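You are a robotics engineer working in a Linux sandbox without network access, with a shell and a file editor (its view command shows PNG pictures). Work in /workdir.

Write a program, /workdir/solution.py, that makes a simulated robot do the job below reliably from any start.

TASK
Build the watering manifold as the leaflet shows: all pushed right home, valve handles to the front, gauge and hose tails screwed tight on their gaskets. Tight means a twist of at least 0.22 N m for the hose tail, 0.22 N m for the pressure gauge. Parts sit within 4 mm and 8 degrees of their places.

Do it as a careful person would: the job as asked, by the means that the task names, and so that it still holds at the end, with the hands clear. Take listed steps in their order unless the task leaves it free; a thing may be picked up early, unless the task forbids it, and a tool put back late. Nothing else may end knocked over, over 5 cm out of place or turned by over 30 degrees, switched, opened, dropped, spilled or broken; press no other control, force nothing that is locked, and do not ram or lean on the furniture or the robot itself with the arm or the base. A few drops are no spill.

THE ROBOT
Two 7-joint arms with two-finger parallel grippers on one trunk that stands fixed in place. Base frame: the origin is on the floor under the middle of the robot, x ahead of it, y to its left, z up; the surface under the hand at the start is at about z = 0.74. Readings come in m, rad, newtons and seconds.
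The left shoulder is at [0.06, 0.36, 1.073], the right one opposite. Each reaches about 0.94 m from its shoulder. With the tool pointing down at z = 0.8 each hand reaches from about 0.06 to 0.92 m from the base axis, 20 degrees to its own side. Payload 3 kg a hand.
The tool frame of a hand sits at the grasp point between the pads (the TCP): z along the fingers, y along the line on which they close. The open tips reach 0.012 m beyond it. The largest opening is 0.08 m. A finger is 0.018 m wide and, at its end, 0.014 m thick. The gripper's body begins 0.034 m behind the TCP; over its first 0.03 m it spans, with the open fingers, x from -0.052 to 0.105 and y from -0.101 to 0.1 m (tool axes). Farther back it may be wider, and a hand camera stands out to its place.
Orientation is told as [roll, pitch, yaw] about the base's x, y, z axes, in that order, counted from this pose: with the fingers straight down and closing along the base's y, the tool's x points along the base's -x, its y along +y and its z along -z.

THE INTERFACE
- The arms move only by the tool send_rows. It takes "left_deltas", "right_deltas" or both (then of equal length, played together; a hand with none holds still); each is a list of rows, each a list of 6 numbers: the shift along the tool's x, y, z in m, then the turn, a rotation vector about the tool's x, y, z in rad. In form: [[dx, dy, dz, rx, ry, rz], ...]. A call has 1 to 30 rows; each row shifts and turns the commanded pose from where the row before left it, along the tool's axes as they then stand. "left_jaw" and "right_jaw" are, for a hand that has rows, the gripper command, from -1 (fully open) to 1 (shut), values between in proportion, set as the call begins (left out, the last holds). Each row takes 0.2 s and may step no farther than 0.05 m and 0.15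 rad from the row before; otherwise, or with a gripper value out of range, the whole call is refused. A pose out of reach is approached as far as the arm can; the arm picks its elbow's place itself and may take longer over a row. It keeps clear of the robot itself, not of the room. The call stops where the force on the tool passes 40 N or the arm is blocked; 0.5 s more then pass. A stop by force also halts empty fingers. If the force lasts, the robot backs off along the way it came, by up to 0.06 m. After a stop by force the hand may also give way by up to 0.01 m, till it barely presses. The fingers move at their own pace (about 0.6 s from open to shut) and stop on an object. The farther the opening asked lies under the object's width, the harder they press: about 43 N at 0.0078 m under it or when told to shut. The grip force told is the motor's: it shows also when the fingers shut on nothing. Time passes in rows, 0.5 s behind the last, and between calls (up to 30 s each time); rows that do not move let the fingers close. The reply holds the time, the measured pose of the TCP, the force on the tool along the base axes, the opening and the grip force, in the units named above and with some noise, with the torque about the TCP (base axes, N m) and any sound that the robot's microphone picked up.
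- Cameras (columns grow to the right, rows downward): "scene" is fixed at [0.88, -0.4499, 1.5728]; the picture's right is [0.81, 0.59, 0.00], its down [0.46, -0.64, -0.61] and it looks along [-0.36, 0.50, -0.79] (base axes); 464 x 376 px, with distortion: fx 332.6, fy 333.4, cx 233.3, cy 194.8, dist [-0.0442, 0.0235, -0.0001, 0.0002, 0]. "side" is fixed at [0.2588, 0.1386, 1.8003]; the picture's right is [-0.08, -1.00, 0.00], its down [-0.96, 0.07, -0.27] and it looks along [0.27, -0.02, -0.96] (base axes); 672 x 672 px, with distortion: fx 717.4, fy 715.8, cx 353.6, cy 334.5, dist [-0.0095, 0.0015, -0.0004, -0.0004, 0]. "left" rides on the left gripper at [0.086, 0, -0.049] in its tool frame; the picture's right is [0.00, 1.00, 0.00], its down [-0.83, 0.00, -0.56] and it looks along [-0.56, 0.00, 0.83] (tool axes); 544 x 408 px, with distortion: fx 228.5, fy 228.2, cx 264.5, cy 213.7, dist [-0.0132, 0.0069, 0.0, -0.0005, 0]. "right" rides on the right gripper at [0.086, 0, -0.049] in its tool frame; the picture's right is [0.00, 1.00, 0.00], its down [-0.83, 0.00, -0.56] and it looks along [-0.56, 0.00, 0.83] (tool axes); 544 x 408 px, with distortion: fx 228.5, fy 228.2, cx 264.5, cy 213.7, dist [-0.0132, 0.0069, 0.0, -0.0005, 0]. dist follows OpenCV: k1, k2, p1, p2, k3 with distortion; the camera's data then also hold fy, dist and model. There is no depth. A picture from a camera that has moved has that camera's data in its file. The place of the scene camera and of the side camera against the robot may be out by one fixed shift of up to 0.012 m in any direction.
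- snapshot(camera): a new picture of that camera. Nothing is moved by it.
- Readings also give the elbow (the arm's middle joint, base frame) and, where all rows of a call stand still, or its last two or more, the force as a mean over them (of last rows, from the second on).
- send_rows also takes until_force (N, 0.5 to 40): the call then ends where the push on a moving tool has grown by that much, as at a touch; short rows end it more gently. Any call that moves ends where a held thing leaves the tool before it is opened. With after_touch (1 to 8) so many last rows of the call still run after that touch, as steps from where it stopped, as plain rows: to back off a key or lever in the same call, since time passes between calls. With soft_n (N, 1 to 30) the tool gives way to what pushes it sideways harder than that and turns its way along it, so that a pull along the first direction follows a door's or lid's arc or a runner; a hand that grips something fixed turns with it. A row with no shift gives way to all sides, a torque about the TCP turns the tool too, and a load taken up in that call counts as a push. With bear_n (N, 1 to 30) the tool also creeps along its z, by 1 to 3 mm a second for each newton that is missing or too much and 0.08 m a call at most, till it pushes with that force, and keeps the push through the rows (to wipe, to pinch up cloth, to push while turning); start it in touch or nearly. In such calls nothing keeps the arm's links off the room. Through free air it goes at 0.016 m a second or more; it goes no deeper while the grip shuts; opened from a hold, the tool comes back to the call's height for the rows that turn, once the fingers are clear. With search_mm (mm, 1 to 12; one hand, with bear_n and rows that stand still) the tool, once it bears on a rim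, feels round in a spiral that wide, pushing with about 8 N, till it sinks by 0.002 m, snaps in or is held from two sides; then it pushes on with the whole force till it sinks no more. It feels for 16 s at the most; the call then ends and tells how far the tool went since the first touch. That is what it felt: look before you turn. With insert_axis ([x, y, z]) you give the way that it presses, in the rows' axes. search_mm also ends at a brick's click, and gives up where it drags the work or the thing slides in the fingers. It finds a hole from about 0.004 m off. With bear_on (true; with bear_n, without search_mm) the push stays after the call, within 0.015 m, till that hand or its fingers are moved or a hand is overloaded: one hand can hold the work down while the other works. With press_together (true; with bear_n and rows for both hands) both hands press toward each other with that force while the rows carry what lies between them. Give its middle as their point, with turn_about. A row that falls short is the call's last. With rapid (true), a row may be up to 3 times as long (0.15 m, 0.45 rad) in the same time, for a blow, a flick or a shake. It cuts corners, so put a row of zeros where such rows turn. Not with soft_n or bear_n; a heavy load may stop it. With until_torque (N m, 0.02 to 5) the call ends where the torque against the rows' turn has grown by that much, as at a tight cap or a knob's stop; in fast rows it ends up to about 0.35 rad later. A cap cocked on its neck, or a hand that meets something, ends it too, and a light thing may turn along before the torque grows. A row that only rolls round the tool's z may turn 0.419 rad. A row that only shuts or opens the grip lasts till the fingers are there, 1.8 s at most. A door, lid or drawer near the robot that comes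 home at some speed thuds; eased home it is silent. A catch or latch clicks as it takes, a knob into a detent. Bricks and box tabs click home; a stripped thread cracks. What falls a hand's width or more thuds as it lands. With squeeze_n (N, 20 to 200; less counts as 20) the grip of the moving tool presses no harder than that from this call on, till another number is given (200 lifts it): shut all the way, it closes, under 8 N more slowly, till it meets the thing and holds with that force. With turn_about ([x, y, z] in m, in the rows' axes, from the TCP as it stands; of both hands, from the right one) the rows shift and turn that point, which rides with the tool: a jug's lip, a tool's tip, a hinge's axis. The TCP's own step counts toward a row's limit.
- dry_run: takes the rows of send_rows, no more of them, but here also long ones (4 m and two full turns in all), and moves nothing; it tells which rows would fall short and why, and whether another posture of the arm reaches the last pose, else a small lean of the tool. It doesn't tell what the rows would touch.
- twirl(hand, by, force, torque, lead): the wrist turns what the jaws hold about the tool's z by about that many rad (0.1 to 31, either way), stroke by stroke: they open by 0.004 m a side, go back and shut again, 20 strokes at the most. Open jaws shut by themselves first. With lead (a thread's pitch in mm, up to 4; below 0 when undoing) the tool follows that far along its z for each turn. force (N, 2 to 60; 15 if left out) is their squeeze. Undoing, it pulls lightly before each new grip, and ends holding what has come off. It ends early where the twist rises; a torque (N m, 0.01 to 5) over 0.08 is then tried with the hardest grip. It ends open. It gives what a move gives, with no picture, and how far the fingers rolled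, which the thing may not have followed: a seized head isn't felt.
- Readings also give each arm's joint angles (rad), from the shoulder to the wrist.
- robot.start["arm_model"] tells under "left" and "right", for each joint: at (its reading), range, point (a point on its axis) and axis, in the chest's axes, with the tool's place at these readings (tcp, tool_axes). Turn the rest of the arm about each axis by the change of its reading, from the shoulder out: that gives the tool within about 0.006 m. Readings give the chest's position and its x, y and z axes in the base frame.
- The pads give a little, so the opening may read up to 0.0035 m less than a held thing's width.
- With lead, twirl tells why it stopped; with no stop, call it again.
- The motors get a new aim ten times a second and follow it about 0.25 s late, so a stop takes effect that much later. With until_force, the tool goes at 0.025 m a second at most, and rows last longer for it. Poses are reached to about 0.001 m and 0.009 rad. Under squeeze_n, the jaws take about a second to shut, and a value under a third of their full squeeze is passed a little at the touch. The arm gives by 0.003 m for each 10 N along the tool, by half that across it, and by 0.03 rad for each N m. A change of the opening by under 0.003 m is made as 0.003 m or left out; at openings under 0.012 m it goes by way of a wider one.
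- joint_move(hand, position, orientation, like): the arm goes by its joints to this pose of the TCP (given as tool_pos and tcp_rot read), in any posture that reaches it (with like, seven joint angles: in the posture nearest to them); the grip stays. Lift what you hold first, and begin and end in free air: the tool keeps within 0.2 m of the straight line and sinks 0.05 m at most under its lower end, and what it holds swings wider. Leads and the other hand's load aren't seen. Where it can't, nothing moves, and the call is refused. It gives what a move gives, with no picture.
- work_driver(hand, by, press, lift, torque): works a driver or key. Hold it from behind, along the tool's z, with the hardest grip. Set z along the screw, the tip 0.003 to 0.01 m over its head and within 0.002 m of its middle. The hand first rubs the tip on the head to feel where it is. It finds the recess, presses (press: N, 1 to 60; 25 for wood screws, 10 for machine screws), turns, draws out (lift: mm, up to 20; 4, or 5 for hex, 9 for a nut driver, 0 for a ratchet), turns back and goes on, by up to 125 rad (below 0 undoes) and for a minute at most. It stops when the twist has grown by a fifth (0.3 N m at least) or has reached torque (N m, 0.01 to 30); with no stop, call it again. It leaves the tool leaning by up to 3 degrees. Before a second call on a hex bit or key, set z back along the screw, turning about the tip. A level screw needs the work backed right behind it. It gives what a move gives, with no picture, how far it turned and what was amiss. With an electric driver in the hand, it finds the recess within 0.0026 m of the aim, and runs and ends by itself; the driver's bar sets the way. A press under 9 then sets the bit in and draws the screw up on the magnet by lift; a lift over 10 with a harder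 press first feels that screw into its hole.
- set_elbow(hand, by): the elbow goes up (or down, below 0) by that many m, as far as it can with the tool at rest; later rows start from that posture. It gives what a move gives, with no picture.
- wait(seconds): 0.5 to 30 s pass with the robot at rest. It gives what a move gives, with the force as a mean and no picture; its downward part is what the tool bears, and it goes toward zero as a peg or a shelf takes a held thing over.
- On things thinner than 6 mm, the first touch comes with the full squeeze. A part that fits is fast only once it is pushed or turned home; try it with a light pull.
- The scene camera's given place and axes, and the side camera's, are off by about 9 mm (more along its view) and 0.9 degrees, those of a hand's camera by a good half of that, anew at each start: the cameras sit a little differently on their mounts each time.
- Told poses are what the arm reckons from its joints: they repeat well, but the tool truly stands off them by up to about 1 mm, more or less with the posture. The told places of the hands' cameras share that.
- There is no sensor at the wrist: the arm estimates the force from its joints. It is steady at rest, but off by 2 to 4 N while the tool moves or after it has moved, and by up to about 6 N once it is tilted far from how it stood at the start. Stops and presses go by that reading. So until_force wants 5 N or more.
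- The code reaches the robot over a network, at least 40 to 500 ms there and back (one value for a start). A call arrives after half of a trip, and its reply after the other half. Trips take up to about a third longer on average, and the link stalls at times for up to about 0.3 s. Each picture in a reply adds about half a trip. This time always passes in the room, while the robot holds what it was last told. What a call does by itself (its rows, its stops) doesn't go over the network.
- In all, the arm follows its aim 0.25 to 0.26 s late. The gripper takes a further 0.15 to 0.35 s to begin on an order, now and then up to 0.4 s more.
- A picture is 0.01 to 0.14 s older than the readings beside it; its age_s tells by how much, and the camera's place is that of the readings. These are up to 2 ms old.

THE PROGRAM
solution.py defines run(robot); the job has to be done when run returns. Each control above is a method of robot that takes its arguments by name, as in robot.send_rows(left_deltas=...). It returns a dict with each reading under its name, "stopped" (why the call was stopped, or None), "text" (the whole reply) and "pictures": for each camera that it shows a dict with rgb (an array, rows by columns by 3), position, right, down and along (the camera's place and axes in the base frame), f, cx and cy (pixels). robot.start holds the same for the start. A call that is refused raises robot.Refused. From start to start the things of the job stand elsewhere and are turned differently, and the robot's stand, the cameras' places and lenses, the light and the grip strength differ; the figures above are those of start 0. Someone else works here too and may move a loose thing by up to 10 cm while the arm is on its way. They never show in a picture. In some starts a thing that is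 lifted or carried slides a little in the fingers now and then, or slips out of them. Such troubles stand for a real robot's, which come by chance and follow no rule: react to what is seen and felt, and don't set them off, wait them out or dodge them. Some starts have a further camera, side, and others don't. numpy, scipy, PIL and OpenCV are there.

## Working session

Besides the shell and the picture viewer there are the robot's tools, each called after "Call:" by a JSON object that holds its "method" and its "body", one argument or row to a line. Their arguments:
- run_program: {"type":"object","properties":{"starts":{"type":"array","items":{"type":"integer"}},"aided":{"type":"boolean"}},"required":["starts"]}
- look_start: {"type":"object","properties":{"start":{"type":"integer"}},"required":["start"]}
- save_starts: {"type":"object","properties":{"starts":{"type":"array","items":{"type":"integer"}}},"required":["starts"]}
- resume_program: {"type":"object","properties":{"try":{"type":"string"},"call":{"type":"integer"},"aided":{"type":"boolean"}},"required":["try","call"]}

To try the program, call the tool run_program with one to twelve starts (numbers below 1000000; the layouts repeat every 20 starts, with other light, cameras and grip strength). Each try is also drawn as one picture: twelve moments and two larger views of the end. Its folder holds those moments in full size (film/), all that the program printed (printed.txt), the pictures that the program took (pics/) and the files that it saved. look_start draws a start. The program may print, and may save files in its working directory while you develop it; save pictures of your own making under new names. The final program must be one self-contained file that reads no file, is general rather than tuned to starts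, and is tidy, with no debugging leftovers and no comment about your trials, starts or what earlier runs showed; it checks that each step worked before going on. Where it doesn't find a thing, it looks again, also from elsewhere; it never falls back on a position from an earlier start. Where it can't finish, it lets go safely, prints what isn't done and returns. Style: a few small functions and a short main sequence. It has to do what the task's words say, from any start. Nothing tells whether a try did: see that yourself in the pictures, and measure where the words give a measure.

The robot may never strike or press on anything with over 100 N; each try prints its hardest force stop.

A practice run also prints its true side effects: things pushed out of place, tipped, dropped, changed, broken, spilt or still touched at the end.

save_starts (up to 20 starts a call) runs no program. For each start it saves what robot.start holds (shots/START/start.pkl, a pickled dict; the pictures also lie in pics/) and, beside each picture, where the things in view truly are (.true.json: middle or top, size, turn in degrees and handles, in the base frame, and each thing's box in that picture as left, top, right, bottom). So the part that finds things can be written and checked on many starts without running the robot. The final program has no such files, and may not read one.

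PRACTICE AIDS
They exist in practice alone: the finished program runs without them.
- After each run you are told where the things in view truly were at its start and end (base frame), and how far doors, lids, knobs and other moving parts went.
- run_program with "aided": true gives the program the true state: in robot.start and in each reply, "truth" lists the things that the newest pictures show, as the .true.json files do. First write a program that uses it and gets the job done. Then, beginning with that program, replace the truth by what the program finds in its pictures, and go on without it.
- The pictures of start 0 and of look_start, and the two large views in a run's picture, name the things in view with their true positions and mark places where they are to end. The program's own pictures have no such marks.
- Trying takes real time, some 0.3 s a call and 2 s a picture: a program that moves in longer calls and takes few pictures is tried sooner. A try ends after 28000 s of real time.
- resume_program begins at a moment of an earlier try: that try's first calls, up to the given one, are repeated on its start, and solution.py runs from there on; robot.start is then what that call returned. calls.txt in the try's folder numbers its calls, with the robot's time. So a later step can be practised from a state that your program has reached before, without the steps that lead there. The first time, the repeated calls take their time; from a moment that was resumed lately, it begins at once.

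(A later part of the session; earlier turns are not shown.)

```bash
cd /workdir && ls src dev && wc -l src/*.py && cat src/a_head.py src/b_shapes.py src/c_view.py
```

```text
dev:
base0.py
base1.py
build.sh
cal
cal0.py
cases
cases.sh
collect.py
collect2.py
drop.py
ev.sh
exp_lay.py
geo.py
geo0.pkl
hand0.pkl
hold1.py
hook.py
lib.py
meas.py
meas2.py
mkbench.py
mount0.pkl
paint.pkl
par.sh
pics.sh
pr.sh
res3.py
resume.sh
ring2.py
ring3.py
ring4.py
ring5.py
ring6.py
ring7.py
ring8.py
ringtest.py
sheet.py
stat1.py
stat2.py
t_cal.py
t_case.py
t_det.py
t_map.py
t_paint.py
t_plan.py
t_plan2.py
tw1.py
tw2.py

src:
a_head.py
b_shapes.py
c_view.py
d_arm.py
e_find.py
f_bench.py
g_plan.py
h_look.py
i_work.py
j_main.py
   69 src/a_head.py
  151 src/b_shapes.py
  150 src/c_view.py
  158 src/d_arm.py
  147 src/e_find.py
   82 src/f_bench.py
  202 src/g_plan.py
  172 src/h_look.py
  272 src/i_work.py
   56 src/j_main.py
 1459 total
"""Builds the watering manifold with two arms, guided by the two hand cameras."""
import itertools
from contextlib import contextmanager, suppress
from dataclasses import dataclass, replace

import cv2
import numpy as np
from scipy.ndimage import distance_transform_edt, map_coordinates
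from scipy.optimize import least_squares
from scipy.spatial import cKDTree
from scipy.spatial.transform import Rotation

TABLE = 0.74
X, Y, UP = np.eye(3)
deg = np.radians


class Trouble(Exception):
    """A step did not work."""


def turn(vector):
    return Rotation.from_rotvec(vector).as_matrix()


def unit(vectors):
    return vectors / (np.linalg.norm(vectors, axis=-1, keepdims=True) + 1e-12)


def wrap(angle):
    return (angle + np.pi) % (2 * np.pi) - np.pi


@dataclass(eq=False)
class Pose:
    pos: np.ndarray
    rot: np.ndarray

    def __matmul__(self, other):
        """Chains two poses, or carries points from this frame into its parent."""
        if isinstance(other, Pose):
            return Pose(self @ other.pos, self.rot @ other.rot)
        return np.asarray(other) @ self.rot.T + self.pos

    def inverse(self):
        return Pose(-self.pos @ self.rot, self.rot.T)

    def moved(self, shift):
        return Pose(self.pos + shift, self.rot)

    def raised(self, level):
        """The pose, lifted to that height if it is lower."""
        return self.moved(UP * max(level - self.pos[2], 0))

    @property
    def axis(self):
        return self.rot[:, 2]

    @property
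    def tilt(self):
        return np.arccos(np.clip(self.rot[2, 2], -1, 1))

    @property
    def yaw(self):
        return np.arctan2(self.rot[1, 0], self.rot[0, 0])


def frame(x=0.0, y=0.0, z=0.0, yaw=0.0, pitch=0.0):
    return Pose(np.array([x, y, z]), turn(UP * yaw) @ turn(Y * pitch))
# ---------------------------------------------------------------- shapes of the parts

class Turned:
    """A turned solid, given by its section: (radius, height) corners in mm, anticlockwise."""
    CELL, MARGIN, SIDES = 0.00025, 0.02, 32

    def __init__(self, colour, section, place=frame()):
        self.colour, self.place = colour, place
        self.section = np.array(section) / 1000
        self.low = self.section[:, 1].min() - self.MARGIN
        cells = (self.section - [0, self.low]) / self.CELL
        solid = np.zeros((cells.max(0) + self.MARGIN / self.CELL).astype(int)[::-1], np.uint8)
        cv2.fillPoly(solid, [np.round(cells).astype(np.int32)], 1)
        outside, inside = distance_transform_edt(1 - solid), distance_transform_edt(solid)
        self.depth = (outside - np.maximum(inside - 1, 0)) * self.CELL
        reach, top = self.section.max(0)
        self.corners = place @ list(itertools.product((-reach, reach), (-reach, reach), (self.low + self.MARGIN, top)))

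    def distance(self, points):
        p = self.place.inverse() @ points
        cells = np.stack([p[..., 2] - self.low, np.hypot(p[..., 0], p[..., 1])]) / self.CELL
        return map_coordinates(self.depth, cells, order=0, mode='nearest')

    def edges(self):
        """Rows of point, direction, the normals of the two faces that meet there, and sharpness."""
        def spun(vector, shift=0.0):
            angle = (np.arange(self.SIDES) + shift) * 2 * np.pi / self.SIDES
            return np.c_[vector[0] * np.cos(angle), vector[0] * np.sin(angle), np.full(self.SIDES, vector[1])]

        steps = np.roll(self.section, -1, 0) - self.section
        normals = unit(steps[:, ::-1] * [1, -1])
        rows = []
        for corner, step, normal, before in zip(self.section, steps, normals, np.roll(normals, 1, 0)):
            if corner[0] > 0 and before[0] * normal[1] > before[1] * normal[0]:
                rows.append((spun(corner), spun([1, 0], self.SIDES / 4), spun(before), spun(normal),
                             before @ normal < 0.6))
            count = int(abs(step[1]) / 0.003) if corner[0] > 0 else 0
            for part in (np.arange(count) + 0.5) / max(count, 1):
                rows.append((spun(corner + part * step), spun(unit(step)), spun(normal, -0.5), spun(normal, 0.5), False))
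        rot = self.place.rot.T
        return np.vstack([np.c_[self.place @ p, t @ rot, a @ rot, b @ rot, np.full(self.SIDES, sharp)]
                          for p, t, a, b, sharp in rows])


class Slab:
    """A box between two corners in mm."""

    def __init__(self, colour, low, high):
        self.colour, self.corners = colour, np.array([low, high]) / 1000

    def distance(self, points):
        beyond = np.maximum(self.corners[0] - points, points - self.corners[1])
        return np.linalg.norm(np.maximum(beyond, 0), axis=-1) + np.minimum(beyond.max(-1), 0)

    def edges(self):
        rows, middle, half = [], self.corners.mean(0), np.ptp(self.corners, axis=0) / 2
        for along, first, second in ((X, Y, UP), (X, -Y, UP), (Y, X, UP), (Y, -X, UP)):
            for step in np.arange(0.003 - half @ along, half @ along, 0.005):
                rows.append(np.r_[middle + half * (first + second) + step * along, along, first, second, 1])
        return np.array(rows)


class Shape:
    """Coloured pieces, with their edges and with sample points inside, on and around them."""

    def __init__(self, *pieces):
        self.pieces = pieces
        self.edges = np.vstack([piece.edges() for piece in pieces])
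        corners = np.vstack([piece.corners for piece in pieces])
        spans = zip(corners.min(0) - 0.012, corners.max(0) + 0.012)
        grid = np.stack(np.meshgrid(*[np.arange(a, b, 0.003) for a, b in spans]), -1)
        grid += np.random.default_rng(0).uniform(-0.0015, 0.0015, grid.shape)
        depth = self.distance(grid)
        beside = np.minimum.accumulate(depth, axis=2) > 0.005

        def some(chosen, count):
            return np.random.default_rng(0).permutation(grid[chosen])[:count]

        inner, hues = (depth < -0.0005) & (depth > -0.008), self.colours(grid)
        self.inside = np.vstack([some(inner & (hues == hue), 90) for hue in np.unique(hues[inner])])
        self.around, self.skin = some(beside & (depth < 0.01), 150), some((depth < 0.0002) & (depth > -0.002), 1500)

    def colours(self, points):
        """The paint of the piece that is nearest to each point."""
        nearest = np.argmin([piece.distance(points) for piece in self.pieces], axis=0)
        return np.array([HUES[piece.colour] for piece in self.pieces])[nearest]

    def distance(self, points):
        return np.min([piece.distance(points) for piece in self.pieces], axis=0)

    def contour(self, eye):
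        """Points and directions of the outline and the creases that are seen from eye."""
        sight = unit(eye - self.edges[:, :3])
        first, second = [(self.edges[:, k:k + 3] * sight).sum(1) > 0 for k in (6, 9)]
        shown = (first != second) | (first & (self.edges[:, 12] > 0))
        edges, sight = self.edges[shown], sight[shown]
        rays = edges[:, None, :3] + sight[:, None] * np.geomspace(0.0005, 0.08, 24)[:, None]
        edges = edges[self.distance(rays).min(1) > -0.0005]
        return edges[:, :3], edges[:, 3:6]


def tube(colour, radius, low, high, bore=0.0, place=frame()):
    mouth = [(bore, high), (bore, high - 2), (0, high - 2)] if bore else [(0, high)]
    return Turned(colour, [(0, low), (radius, low), (radius, high), *mouth], place)


def valve(colour):
    body = [(0, 0), (15.7, 0), (15.7, 15), (19.2, 24), (20.5, 31), (20.7, 44), (19.5, 52), (17.8, 62), (13, 62),
            (13, 76), (8.8, 76), (8.8, 74), (0, 74)]
    return Shape(Turned('grey', body), tube(colour, 11.3, 18, 30.5, place=frame(z=0.0375, pitch=deg(90))),
                 tube(colour, 5.8, 13.5, 65, place=frame(x=0.0355)))


# Log colour of each paint against the table's: the two ends of its run of (red/green, blue/green),
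# the spread beside that run, and the range of its lightness.
PAINTS = {
    'table': ((-0.12, -0.09), (0.07, 0.045), 0.035, (-1.5, 0.8)),
    'white': ((0.19, 0.1), (0.29, 0.24), 0.035, (-0.7, 1.5)),
    'grey': ((0.08, 0.17), (0.24, 0.33), 0.04, (-1.1, 0.3)),
    'black': ((0.15, 0.15), (0.4, 0.05), 0.12, (-3.0, -1.4)),
    'wood': ((0.44, 0.0), (0.52, -0.19), 0.045, (-0.8, 0.8)),
    'orange': ((0.95, -0.2), (1.2, -1.0), 0.11, (-1.4, 0.6)),
    'red': ((1.1, 0.12), (1.8, 0.05), 0.11, (-1.4, 0.6)),
    'yellow': ((0.46, -0.38), (0.45, -2.4), 0.08, (-1.4, 0.6)),
    'blue': ((-0.05, 0.6), (-0.33, 0.95), 0.11, (-1.4, 0.6)),
}
HUES = {name: k for k, name in enumerate(PAINTS)}
SOCKETS = (0.1425, 0.0475, -0.0475, -0.1425)  # along the manifold, from the brass end
PEGS = [frame(y=y, z=0.0207) for y in (0.0975, 0.0325, -0.0325, -0.0975)]
PIPE = frame(z=0.036, yaw=deg(90), pitch=deg(90))
SHAPES = {
    'manifold': Shape(tube('grey', 15.7, -189, 190, place=PIPE), tube('white', 13, -216, -189, place=PIPE),
                      tube('yellow', 17.6, 190, 210.5, place=PIPE), Slab('wood', (-40, -199.5, 0), (40, 199.5, 11.7)),
                      *[tube('grey', 15.7, 36, 82.5, 13.1, frame(y=y)) for y in SOCKETS]),
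    'peg strip': Shape(Slab('wood', (-30, -130, 0), (30, 130, 8)),
                       *[tube('wood', r, -12.7, top, place=peg) for peg in PEGS for r, top in ((12.3, 1), (16.3, -1.8))]),
    'stop end': Shape(Turned('grey', [(13.2, 0), (15.8, 0), (15.8, 24.5), (14, 27.5), (0, 27.5), (0, 24), (13.2, 24)])),
    'riser': Shape(tube('white', 13, 0, 70, 10.4)),
    'red valve': valve('red'),
    'blue valve': valve('blue'),
    'yellow valve': valve('yellow'),
    'adaptor': Shape(tube('grey', 15.7, 0, 22), tube('grey', 17.8, 22, 36), tube('grey', 13, 36, 50, 8.8)),
    'gasket': Shape(Turned('black', [(15 + 2.4 * np.cos(a), 2 * np.sin(a)) for a in np.arange(8) * np.pi / 4])),
    'hose tail': Shape(Turned('orange', [(13.7, 0), (16.8, 0), (16.8, 15), (7.8, 15), (7.9, 36), (7.1, 42.6),
                                         (4.6, 42.6), (4.6, 12), (13.7, 12)])),
    'gauge': Shape(tube('yellow', 16.8, 0, 16), tube('black', 24.9, 23.5, 43.7), tube('white', 22.7, 40, 44)),
}
# Tilt and roll, in degrees, of the parts that have fallen over.
LYING = {'end': [(90, 0), (180, 0)], 'riser': [(90, 0)], 'valve': [(90, 70), (90, 0), (90, -70)],
         'adaptor': [(90, 0), (180, 0)], 'gasket': [(18, 0), (35, 0), (60, 0), (90, 0)], 'tail': [(112, 0)],
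         'gauge': [(70, 0), (180, 0)]}
# ---------------------------------------------------------------- pictures

def hand_boxes(opening):
    """The hand as boxes in the tool frame, the fingers first."""
    boxes = []
    for side in (-1, 1):
        for thick, back, front in ((0.015, -0.009, 0.012), (0.026, -0.034, -0.009)):
            near, far = sorted(side * (opening / 2 + np.array([0, thick])))
            boxes.append([(-0.0095, near, back), (0.0095, far, front)])
    return np.array(boxes + [[(-0.022, -0.101, -0.1), (0.022, 0.101, -0.034)],
                             [(-0.034, -0.101, -0.15), (0.034, 0.101, -0.06)],
                             [(-0.052, -0.017, -0.08), (-0.02, 0.017, -0.044)],
                             [(0.02, -0.016, -0.1), (0.11, 0.016, -0.047)],
                             [(-0.046, -0.046, -0.26), (0.046, 0.046, -0.1)]])


def corners(boxes):
    return np.array([corner for box in boxes for corner in itertools.product(*box.T)])


def log_colour(rgb):
    r, g, b = np.moveaxis(np.log(rgb + 4), -1, 0)
    return np.stack([(r + g + b) / 3, r - g, b - g], -1)


class Camera:
    """What is learnt about a hand camera: how it sits on its mount and how it shows the table's green."""

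    def __init__(self):
        self.mount, self.green = np.zeros(6), None

    def learn_green(self, views):
        spots = np.array(list(itertools.product(np.arange(0.32, 0.75, 0.01), np.arange(-0.4, 0.5, 0.01), [TABLE])))
        seen = np.vstack([log_colour(v.sample(v.rgb, v.project(spots[v.shows(spots)]))) for v in views])
        tint = seen[:, 1] + seen[:, 2]
        self.green = np.median(seen[tint < np.percentile(tint, 85)], axis=0)


class View:
    """A picture from a hand camera."""

    def __init__(self, picture, camera, tool, opening):
        self.picture, self.camera = picture, camera
        u, _, vt = np.linalg.svd(np.stack([picture['right'], picture['down'], picture['along']], 1))
        self.told = Pose(np.array(picture['position']), u @ vt)
        self.rgb = cv2.GaussianBlur(picture['rgb'].astype(np.float32), (0, 0), 0.8)
        self.tones = self.rgb @ np.float32([[0.33, -1.2, 0.8], [0.34, 2.4, 0.0], [0.33, -1.2, -0.8]])
        self.tool, self.opening, self.cached = tool, opening, {}

    @property
    def pose(self):
        return self.told @ Pose(self.camera.mount[3:], turn(self.camera.mount[:3]))

    def project(self, points):
        p, lens = self.pose.inverse() @ points, self.picture
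        x, y = [np.clip(p[..., k] / np.maximum(p[..., 2], 1e-3), -3, 3) for k in (0, 1)]
        k1, k2, p1, p2, k3 = lens['dist']
        r = x * x + y * y
        gain = 1 + np.minimum(r, 3) * (k1 + np.minimum(r, 3) * k2)
        return np.stack([lens['f'] * (x * gain + 2 * p1 * x * y + p2 * (r + 2 * x * x)) + lens['cx'],
                         lens['fy'] * (y * gain + p1 * (r + 2 * y * y) + 2 * p2 * x * y) + lens['cy']], -1)

    @staticmethod
    def sample(image, pixels):
        if pixels.size == 0:
            return np.zeros(pixels.shape[:-1] + image.shape[2:], np.float32)
        grid = pixels.astype(np.float32).reshape(len(pixels), -1, 2)
        return cv2.remap(image, grid, None, cv2.INTER_LINEAR).reshape(pixels.shape[:-1] + image.shape[2:])

    def open_view(self):
        """1 where the hand itself is not in the way."""
        key = ('open', *self.camera.mount)
        if key not in self.cached:
            mask = np.ones(self.rgb.shape[:2], np.float32)
            for box in hand_boxes(self.opening)[:5]:
                pixels = self.project(self.tool @ corners([box]))
                cv2.fillConvexPoly(mask, cv2.convexHull(np.round(pixels).astype(np.int32)), 0)
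            size = 7 if self.camera.mount.any() else 31
            self.cached[key] = cv2.erode(mask, np.ones((size, size)), borderValue=0)
        return self.cached[key]

    def shows(self, points):
        return self.sample(self.open_view(), self.project(points)) > 0.99

    def paints(self):
        """For each pixel, how likely each paint is. A thin dark line counts as black, however blurred."""
        if 'paints' not in self.cached:
            colour, like = log_colour(self.rgb) - self.camera.green, []
            for first, last, spread, lightness in PAINTS.values():
                run, tint = np.subtract(last, first), colour[..., 1:] - first
                beside = tint - np.clip(tint @ run / (run @ run), 0, 1)[..., None] * run
                beyond = colour[..., 0] - np.clip(colour[..., 0], *lightness)
                like.append((1 + (beside ** 2).sum(-1) / spread ** 2 / 6 + (beyond / 0.35) ** 2) ** -4)
            dip = cv2.morphologyEx(colour[..., 0], cv2.MORPH_BLACKHAT, np.ones((9, 9)))
            line = np.clip(dip / 0.4 - 0.5, 0, 1)
            shares = like / (sum(like) + 0.01) * (1 - line)
            shares[HUES['black']] += line
            self.cached['paints'] = np.moveaxis(shares, 0, -1).astype(np.float32, order='C')
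        return self.cached['paints']

    def edges_near(self, points, directions, reach):
        """The picture's edges within reach (pixels) of a contour: pixel, normal and strength of each."""
        pixels = self.project(points)
        along = unit(self.project(points + directions * 0.0005) - pixels)
        normals = along[:, ::-1] * [1, -1]
        offsets = np.arange(-reach - 1.5, reach + 1.6, 0.5)
        lines = pixels[:, None] + offsets[:, None] * normals[:, None]
        tones = sum(self.sample(self.tones, lines + k * along[:, None]) for k in (-1, 0, 1)) / 3
        slope = np.linalg.norm(tones[:, 4:] - tones[:, :-4], axis=-1) / (tones[..., 0].mean(1, keepdims=True) + 25)
        left, middle, right = slope[:, :-2], slope[:, 1:-1], slope[:, 2:]
        offsets = offsets[3:-3]
        peaks = np.minimum(middle, 0.25) * ((middle >= left) & (middle > right)) * np.exp(-0.5 * (offsets / reach) ** 2)
        best = (np.arange(len(points)), peaks.argmax(1))
        fine = 0.25 * (left - right)[best] / np.minimum((left + right - 2 * middle)[best], -1e-6)
        found = pixels + (offsets[best[1]] + np.clip(fine, -0.25, 0.25))[:, None] * normals
        return found, normals, np.where(peaks[best] > 0, np.clip(middle[best] / 0.12 - 0.25, 0, 1), 0)


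def fit_edges(views, shapes, place, values, spread, reaches=(4, 3, 2, 1.5)):
    """Adjusts values till the shapes, at the poses that place(values) gives, lie on the pictures' edges.

    spread tells how far off each value may be. Returns the values and the share of the contours that was met.
    """
    first = np.array(values, float)
    steps, met = np.zeros(len(first)), 0.0
    for reach in reaches:
        matches = []
        for (k, pose), view in itertools.product(enumerate(place(first + steps * spread)), views):
            points, directions = shapes[k].contour(pose.inverse() @ view.pose.pos)
            shown = view.shows(pose @ points)
            if shown.sum() > 5:
                matches.append((view, k, points[shown],
                                *view.edges_near(pose @ points[shown], directions[shown] @ pose.rot.T, reach)))
        if not matches:
            break
        weights = np.concatenate([match[-1] for match in matches])

        def misses(steps):
            poses = place(first + steps * spread)
            return np.concatenate([((view.project(poses[k] @ points) - found) * normals).sum(1)
                                   for view, k, points, found, normals, _ in matches])

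        def residuals(steps):
            miss = misses(steps) / (0.25 * reach)
            return np.r_[np.sign(miss) * np.sqrt(weights * np.log1p(miss ** 2)), steps]

        steps = least_squares(residuals, steps, max_nfev=12).x
        met = np.mean(weights * (np.abs(misses(steps)) < 1))
    place(first + steps * spread)
    return first + steps * spread, met
```

```bash
cd /workdir && cat src/d_arm.py src/e_find.py src/f_bench.py
```

```text
# ---------------------------------------------------------------- arms

DOWN = Pose(np.zeros(3), np.diag([-1.0, 1.0, -1.0]))
OPEN = 0.08


def hand(position, yaw=0.0, pitch=0.0):
    """A pose of the tool. Its fingers close level; a positive pitch lifts its camera."""
    return frame(*position, yaw, pitch) @ DOWN


def rotation_between(first, second):
    return Rotation.from_matrix(second @ np.swapaxes(first, -1, -2)).as_rotvec()


def apart(first, second):
    return np.linalg.norm(first.pos - second.pos) + 0.3 * np.linalg.norm(rotation_between(first.rot, second.rot))


class Linkage:
    """The kinematics of one arm, for many postures at once."""

    def __init__(self, model, chest):
        self.at, self.range = np.array(model['at']), np.array(model['range']).T
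        self.points, self.axes = chest @ model['point'], unit(np.array(model['axis']) @ chest.rot.T)
        self.tool = chest @ Pose(np.array(model['tcp']), Rotation.from_matrix(np.transpose(model['tool_axes'])).as_matrix())

    def forward(self, angles):
        """The tool's position and rotation, and a point and the direction of each joint's axis."""
        rot, shift, points, axes = np.tile(np.eye(3), (len(angles), 1, 1)), 0, [], []
        for point, axis, angle in zip(self.points, self.axes, (angles - self.at).T):
            points.append(rot @ point + shift)
            axes.append(rot @ axis)
            rot = rot @ turn(np.outer(angle, axis))
            shift = points[-1] - rot @ point
        return rot @ self.tool.pos + shift, rot @ self.tool.rot, np.stack(points, 1), np.stack(axes, 1)

    def solve(self, poses):
        """Joint angles, elbow up, for each pose, and their slack to the limits (below 0: out of reach)."""
        goal, facing = np.array([p.pos for p in poses]), np.array([p.rot for p in poses])
        wrist, middle = goal - 0.2 * facing[..., 2] - self.points[0], self.range.mean(0)
        angles, freedom = np.tile([0.0, 0.3, 0.0, 2.0, 0.0, 0.85, 0.0], (len(poses), 1)), np.arange(7) != 2
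        angles[:, 0] = self.axes[0, 2] * np.arctan2(wrist[:, 1], wrist[:, 0])
        _, rot, _, axes = self.forward(angles)
        angles[:, 6] = (rotation_between(rot, facing) * axes[:, 6]).sum(1)
        for _ in range(20):
            position, rot, points, axes = self.forward(angles)
            error = np.c_[goal - position, 0.3 * rotation_between(rot, facing)]
            rates = np.concatenate([np.cross(axes, position[:, None] - points), 0.3 * axes], -1) * freedom[:, None]
            push = np.linalg.solve(np.swapaxes(rates, 1, 2) @ rates + 1e-4 * np.eye(6), error[..., None])
            step = (rates @ push)[..., 0]
            angles = wrap(angles + step / np.maximum(np.abs(step).max(1, keepdims=True) / 0.3, 1) - middle) + middle
        slack = np.minimum(angles - self.range[0], self.range[1] - angles)
        slack[:, 3] = np.minimum(slack[:, 3], angles[:, 3] - 0.5)
        return angles, np.where(np.linalg.norm(error, axis=1) < 0.001, slack.min(1), -1)


class Arm:
    """One arm with its gripper and camera. The arms share one dict of the newest readings."""

    def __init__(self, robot, name, readings):
        self.robot, self.name, self.readings = robot, name, readings
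        self.side, self.camera = (1 if name == 'left' else -1), Camera()
        chest = Pose(np.array(readings['chest position']), np.transpose(readings['chest axes']))
        self.linkage = Linkage(readings['arm_model'][name], chest)
        self.aim, self.load = self.pose, None  # the commanded pose, and the plan for the thing that is held

    def read(self, what):
        return np.array(self.readings[f'{self.name}_{what}'])

    @property
    def pose(self):
        return Pose(self.read('tool_pos'), Rotation.from_euler('xyz', self.read('tcp_rot')).as_matrix()) @ DOWN

    def ask(self, control, **arguments):
        try:
            return getattr(self.robot, control)(**arguments)
        except self.robot.Refused as refusal:
            raise Trouble(f'{control} was refused: {refusal}') from refusal

    def call(self, control, **arguments):
        """Uses a control that leaves the tool at a pose of its own; returns why it stopped, if it did."""
        self.readings.update(self.ask(control, **arguments))
        self.aim = self.pose
        return self.readings['stopped'] or ''

    def rows(self, poses):
        steps = [a.inverse() @ b for a, b in zip([self.aim] + poses, poses)]
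        return [np.r_[step.pos, Rotation.from_matrix(step.rot).as_rotvec()].tolist() for step in steps]

    def follow(self, poses, opening=None, **options):
        """Plays one row for each pose, and goes on if a held thing has only slid. Tells whether the tool got there."""
        if opening is not None:
            options[f'{self.name}_jaw'] = float(np.clip(1 - 2 * opening / OPEN, -1, 1))
        slides = 0
        while poses:
            part, poses = poses[:30], poses[30:]
            stopped = self.call('send_rows', **{f'{self.name}_deltas': self.rows(part)}, **options)
            if 'left the tool' in stopped and self.read('width') > 0.02 and slides < 5:
                poses, slides = part[np.argmin([apart(self.aim, pose) for pose in part]):] + poses, slides + 1
                continue
            shift, twist = self.aim.pos - part[-1].pos, rotation_between(part[-1].rot, self.aim.rot)
            if stopped or np.linalg.norm(shift) > 0.004 or np.linalg.norm(twist) > 0.04:
                return False
            self.aim = Pose(part[-1].pos + shift / 2, turn(twist / 2) @ part[-1].rot)
        return True

    def try_move(self, goal, pace=0.04, **options):
        """Goes straight to goal, by at most pace a row."""
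        shift, twist = goal.pos - self.aim.pos, rotation_between(self.aim.rot, goal.rot)
        count = int(max(np.linalg.norm(shift) / pace, np.linalg.norm(twist) / 0.13)) + 1
        return self.follow([Pose(self.aim.pos + shift * part, turn(twist * part) @ self.aim.rot)
                            for part in np.arange(1, count + 1) / count], **options)

    def move(self, goal, pace=0.04, **options):
        if not self.try_move(goal, pace, **options):
            raise Trouble(f'the {self.name} hand did not get there: {self.readings["stopped"] or "it fell short"}')

    def settle(self, goal, within=0.0004):
        """Corrects the position till it is as close as asked."""
        self.move(goal, 0.01)
        for _ in range(8):
            if np.linalg.norm(self.pose.pos - goal.pos) > within:
                self.move(goal)

    def jaws(self, opening, **options):
        self.follow([self.aim], opening, **options)
        return float(self.read('width'))

    def route(self, goal):
        """A path to goal that the joints can follow, and the posture, elbow up, in which it ends."""
        (posture,), _ = self.linkage.solve([goal])
        positions, rots, _, _ = self.linkage.forward(np.linspace(self.read('joint angles'), posture, 200))
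        positions[:, 2] = np.linspace(self.aim.pos[2], goal.pos[2], 200)
        turns = np.linalg.norm(rotation_between(rots[:-1], rots[1:]), axis=1)
        rows = np.cumsum(np.maximum(np.linalg.norm(np.diff(positions, axis=0), axis=1) / 0.035, turns / 0.11))
        inner = [Pose(positions[k], rots[k]) for k in np.searchsorted(rows, np.arange(1, rows[-1]))]
        return [self.aim, *inner, goal], posture

    def swing(self, path, posture, opening=None):
        """Follows a route through free air; where the arm gets tangled, it ends the way by its joints."""
        if self.follow(path[1:], opening) and np.abs(self.read('joint angles') - posture).max() < 0.9:
            return
        if self.readings['stopped']:
            raise Trouble(f'the {self.name} hand was stopped on its way: {self.readings["stopped"]}')
        goal = path[-1]
        self.try_move(self.aim.raised(1.08))
        self.call('joint_move', hand=self.name, position=goal.raised(1.08).pos.tolist(), like=posture.tolist(),
                  orientation=Rotation.from_matrix(goal.rot @ DOWN.rot).as_euler('xyz').tolist())
        self.move(goal)

    def reaches(self, path):
        """Asks the robot whether the tool can go straight from pose to pose."""
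        return 'short' not in self.ask('dry_run', **{f'{self.name}_deltas': self.rows(path)})['text']

    def look(self):
        picture = self.ask('snapshot', camera=self.name)['pictures'][self.name]
        return View(picture, self.camera, self.pose, float(self.read('width')))
# ---------------------------------------------------------------- finding things

@dataclass(eq=False)
class Thing:
    name: str
    pose: Pose
    mounted: bool = False  # on the manifold, finished or not
    fitted: bool = False

    @property
    def shape(self):
        return SHAPES[self.name]

    @property
    def middle(self):
        return self.pose @ self.shape.inside.mean(0)

    @property
    def skin(self):
        return self.pose @ self.shape.skin


class Evidence:
    """For each small cell of the space over the table: how much of each paint the views see in it."""
    CELL, LOW, COUNT, RIM = 0.004, np.array([0.16, -0.6, TABLE + 0.002]), (200, 330, 21), 70

    def __init__(self, views):
        self.ground = self.LOW + np.moveaxis(np.indices((*self.COUNT[:2], 1)), 0, -1)[:, :, 0] * self.CELL
        layers = []
        for level in range(self.COUNT[2]):
            points, seen, count = self.ground + UP * level * self.CELL, 0, 0.3
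            for view in views:
                pixels = view.project(points)
                shown = view.sample(view.open_view(), pixels)[..., None]
                seen, count = seen + shown * view.sample(view.paints(), pixels), count + shown
            layers.append(np.moveaxis(seen / count, -1, 0))
        self.paint = np.pad(np.stack(layers, 1), [(0, 0), (0, 0), (self.RIM,) * 2, (self.RIM,) * 2])
        self.paint[HUES['table']] = np.minimum(self.paint[HUES['table']] / 0.3, 1)  # a few views tell that a cell is empty
        self.empty = self.paint[HUES['table'], :, self.RIM:-self.RIM, self.RIM:-self.RIM] > 0.5
        _, patches = cv2.connectedComponents(self.empty[0].astype(np.uint8))
        self.bare = patches == np.bincount(patches[self.empty[0]], minlength=1).argmax()

    def mean(self, points, colours):
        """The mean of those paints at those points, for each shift of the points over the table."""
        cells = np.round((points - UP * self.LOW[2]) / self.CELL).astype(int) + [self.RIM, self.RIM, 0]
        kept = (points[:, 2] > TABLE) & (cells[:, 2] < self.COUNT[2])
        return sum(self.paint[colour, z, x:x + self.COUNT[0], y:y + self.COUNT[1]]
                   for (x, y, z), colour in zip(cells[kept], colours[kept])) / kept.sum()

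    def scores(self, shape, pose):
        own, beside = [self.mean(pose @ points, shape.colours(points)) for points in (shape.inside, shape.around)]
        hollow, free = [self.mean(pose @ points, np.full(len(points), HUES['table']))
                        for points in (shape.inside, shape.around)]
        return own - 0.4 * beside + 0.5 * (free - hollow)

    def candidates(self, name, poses, others):
        """Likely places for such a thing that are clear of the others, with their scores, the best first."""
        scores = np.array([self.scores(SHAPES[name], pose) - 0.1 * (pose.axis[2] < 0.9) for pose in poses])
        scores *= distance_transform_edt(~self.bare) * self.CELL < 0.06
        axes = np.array([pose.axis for pose in poses])
        for _ in range(200):
            choice, *cell = np.unravel_index(scores.argmax(), scores.shape)
            spot, score = self.ground[tuple(cell)], scores.max()
            if score < 0.3:
                return
            thing = Thing(name, poses[choice].moved(spot * [1, 1, 0]))
            near = [range(max(k - 3, 0), min(k + 4, count)) for k, count in zip(cell, self.COUNT)]
            scores[np.ix_(axes @ axes[choice] > 0.7, *near)] = 0
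            if not any(overlap(thing, other) for other in others):
                yield score, thing


def overlap(thing, other):
    return np.mean(other.shape.distance(other.pose.inverse() @ thing.pose @ thing.shape.inside) < 0.001) > 0.08


def likeness(thing, views):
    """The share of a thing's place that has the thing's colours in the views."""
    points, shares = thing.pose @ thing.shape.inside, []
    for view in views:
        paints = view.sample(view.paints(), view.project(points))
        shares += list(paints[np.arange(len(points)), thing.shape.colours(thing.shape.inside)][view.shows(points)])
    return np.mean(shares) if shares else 0.0


def resting_poses(name):
    """The ways in which a part may rest on the table with its middle over the origin, upright first."""
    shape, yaws = SHAPES[name], np.arange(12) * np.pi / 6
    poses = [frame(yaw=yaw) for yaw in (yaws if 'valve' in name else [0])]
    for tilt, roll in LYING.get(name.split()[-1], []):
        poses += [frame(yaw=yaw, pitch=deg(tilt)) @ frame(yaw=deg(roll)) for yaw in (yaws if tilt < 180 else [0])]
    return [grounded(shape, pose.moved(-(pose @ shape.inside.mean(0)))) for pose in poses]


def grounded(shape, pose):
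    return pose.moved(UP * (TABLE - (pose @ shape.edges[:, :3])[:, 2].min()))


def nudged(pose, values):
    """The pose after a shift and a turn about its own origin, in base axes."""
    return Pose(pose.pos + values[:3], turn(values[3:]) @ pose.rot)


def calibrate(arm, views, things):
    """Finds how the arm's camera sits on its mount, and with it the true places of things that stand on the table."""
    def place(values):
        arm.camera.mount = values[:6]
        return [nudged(thing.pose, np.r_[x, y, 0, 0, 0, yaw]) for thing, (x, y, yaw) in zip(things, values[6:].reshape(-1, 3))]

    spread = np.r_[[0.01] * 3, [0.006] * 3, [0.008, 0.008, 0.04] * len(things)]
    values, met = fit_edges(views, [thing.shape for thing in things], place, np.r_[arm.camera.mount, 0 * spread[6:]],
                            spread, (14, 11, 8, 6, 4, 3, 2, 1.5, 1.5))
    for thing, pose in zip(things, place(values)):
        thing.pose = pose
    return met


def refine(thing, views, reaches=(4, 3, 2, 1.5), spread=(0.004, 0.004, 0, 0, 0, 0.3)):
    """Lays a thing on the edges in the views that show it best. Returns the share of its contours that was met."""
    def place(values):
        return [Pose(middle + values[:3], turn(values[3:])) @ thing.pose.moved(-middle)]

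    upright = thing.pose.axis[2] > 0.9
    middle = thing.pose.pos if upright else thing.middle
    spread = np.multiply(spread, [1, 1, 1, 1, 1, thing.name.endswith(('valve', 'strip')) or not upright])
    views = sorted(views, key=lambda view: np.linalg.norm(view.pose.pos - middle) + (not view.shows(thing.middle[None])[0]))[:6]
    values, met = fit_edges(views, [thing.shape], place, np.zeros(6), spread, reaches)
    thing.pose = place(values)[0]
    return met


def search(name, count, evidence, views, others, level):
    """Rated guesses for count such parts at that level over the table. One that doesn't rest plainly may lean on something."""
    others, poses = list(others), [pose.moved(UP * level) for pose in resting_poses(name)]
    for score, thing in itertools.islice(evidence.candidates(name, poses, others), count + 5):
        met = refine(thing, views)
        if thing.pose.tilt < 0.1 and score + met > 1.5:
            others.append(thing)
            count -= 1
        else:
            leaning = replace(thing)
            freely = refine(leaning, views, (8, 6, 4, 3, 2, 1.5), (0.004, 0.004, 0.004, 0.15, 0.15, 0.3))
            if freely > met + 0.1:
                thing, met = leaning, freely
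        yield score + met, thing
        if not count:
            return
# ---------------------------------------------------------------- the table and what stands on it

# The parts in the leaflet's order, each with its place on the manifold.
LEAFLET = [('stop end', frame(y=-0.194, z=0.036, yaw=deg(-90), pitch=deg(90))),
           *[('riser', frame(y=y, z=0.055)) for y in SOCKETS],
           *[(name, frame(y=y, z=0.101, yaw=np.pi))
             for name, y in zip(('red valve', 'blue valve', 'yellow valve', 'adaptor'), SOCKETS)],
           *[('gasket', frame(y=y, z=z)) for y, z in zip(SOCKETS, (0.165, 0.165, 0.165, 0.139))],
           *[('hose tail', frame(y=y, z=0.1665)) for y in SOCKETS[:3]],
           ('gauge', frame(y=SOCKETS[3], z=0.1405))]


class Bench:
    """The two arms and what is known about the table: its fixtures, the parts, and clutter that is in the way."""

    def __init__(self, robot):
        readings = dict(robot.start)
        self.arms = [Arm(robot, name, readings) for name in ('left', 'right')]
        self.fixtures, self.parts, self.surveys, self.calibrated = [], [], 0, False
        self.clutter = self.spots = np.zeros((0, 3))

    def other(self, arm):
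        return self.arms[arm is self.arms[0]]

    def loose(self, name=None):
        return [part for part in self.parts if not part.fitted and name in (None, part.name)]

    def points(self, without=()):
        """Points on everything that a hand could touch."""
        return np.vstack([self.clutter] + [thing.skin for thing in self.fixtures + self.parts if thing not in without])

    def find_fixtures(self, evidence, known=()):
        """Finds the manifold, unless it is known, and the strip of pegs, roughly."""
        found = list(known)
        for name, yaws in (('manifold', range(-20, 21, 2)), ('peg strip', range(-90, 90, 4)))[len(found):]:
            _, thing = next(evidence.candidates(name, [frame(z=TABLE, yaw=deg(yaw)) for yaw in yaws], found), (0, None))
            if thing is None:
                raise Trouble(f'the {name} is not in sight')
            found.append(thing)
        self.fixtures = found

    def find_parts(self, evidence, views):
        """Finds the loose parts: gaskets on their pegs, bright parts, dull ones, and then any that lie on a board."""
        self.parts = [part for part in self.parts if part.mounted]
        rings = [Thing('gasket', self.fixtures[1].pose @ peg) for peg in PEGS]
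        self.parts += [ring for ring in rings if darkness(ring, views) > 0.4]
        wanted = [name for name, _ in LEAFLET]
        for part in self.parts:
            if part.name in wanted:
                wanted.remove(part.name)
        for level, dull in itertools.product((0, 0.01), (False, True)):
            rated = [guess for name in sorted(set(wanted)) if dull == (name in ('adaptor', 'stop end', 'gasket'))
                     for guess in search(name, wanted.count(name), evidence, views, self.fixtures + self.parts, level)]
            for rating, thing in sorted(rated, key=lambda pair: -pair[0]):
                if rating > 1 and thing.name in wanted and not any(overlap(thing, part) for part in self.parts):
                    wanted.remove(thing.name)
                    self.parts.append(thing)

    def map_table(self, evidence):
        """Notes the spots of bare table. Whatever else hides the table is clutter, as tall as a leaning leaflet."""
        ground, empty, bare = evidence.ground, evidence.empty, evidence.bare
        self.spots, self.clutter = ground[distance_transform_edt(bare) * evidence.CELL > 0.05][::7], np.zeros((0, 3))
        known = cKDTree(self.points()[:, :2]).query(ground[..., :2], distance_upper_bound=0.03)[0] < 1
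        hidden = np.maximum.accumulate(bare, axis=0) & ~bare & ~known
        hidden = cv2.morphologyEx(hidden.astype(np.uint8), cv2.MORPH_OPEN, np.ones((5, 5)))
        slope = 0.05 + 1.8 * cv2.dilate(np.cumsum(hidden, axis=0) * evidence.CELL, np.ones((1, 21)))
        heights = hidden * np.where(empty.any(0), empty.argmax(0) * evidence.CELL + 0.01, np.minimum(slope, 0.28))
        shell = [(heights > z) & (cv2.erode(heights, np.ones((7, 7))) < z + 0.012) for z in np.arange(24) * 0.012]
        self.clutter = np.vstack([ground[::3, ::3][layer[::3, ::3]] + UP * k * 0.012 for k, layer in enumerate(shell)])


def darkness(ring, views):
    """How much darker a gasket's place is than the wood beside it, in the median view."""
    angles = np.arange(24) * np.pi / 12
    circle = np.c_[np.cos(angles), np.sin(angles), 0 * angles]
    shares = []
    for view in views:
        if view.shows(ring.pose @ (circle * 0.02)).all():
            own, peg = [np.median(view.sample(view.rgb, view.project(ring.pose @ (circle * radius + UP * 0.001))))
                        for radius in (0.015, 0.006)]
            shares.append(1 - own / max(peg, 1))
    return np.median(shares) if shares else 0
```

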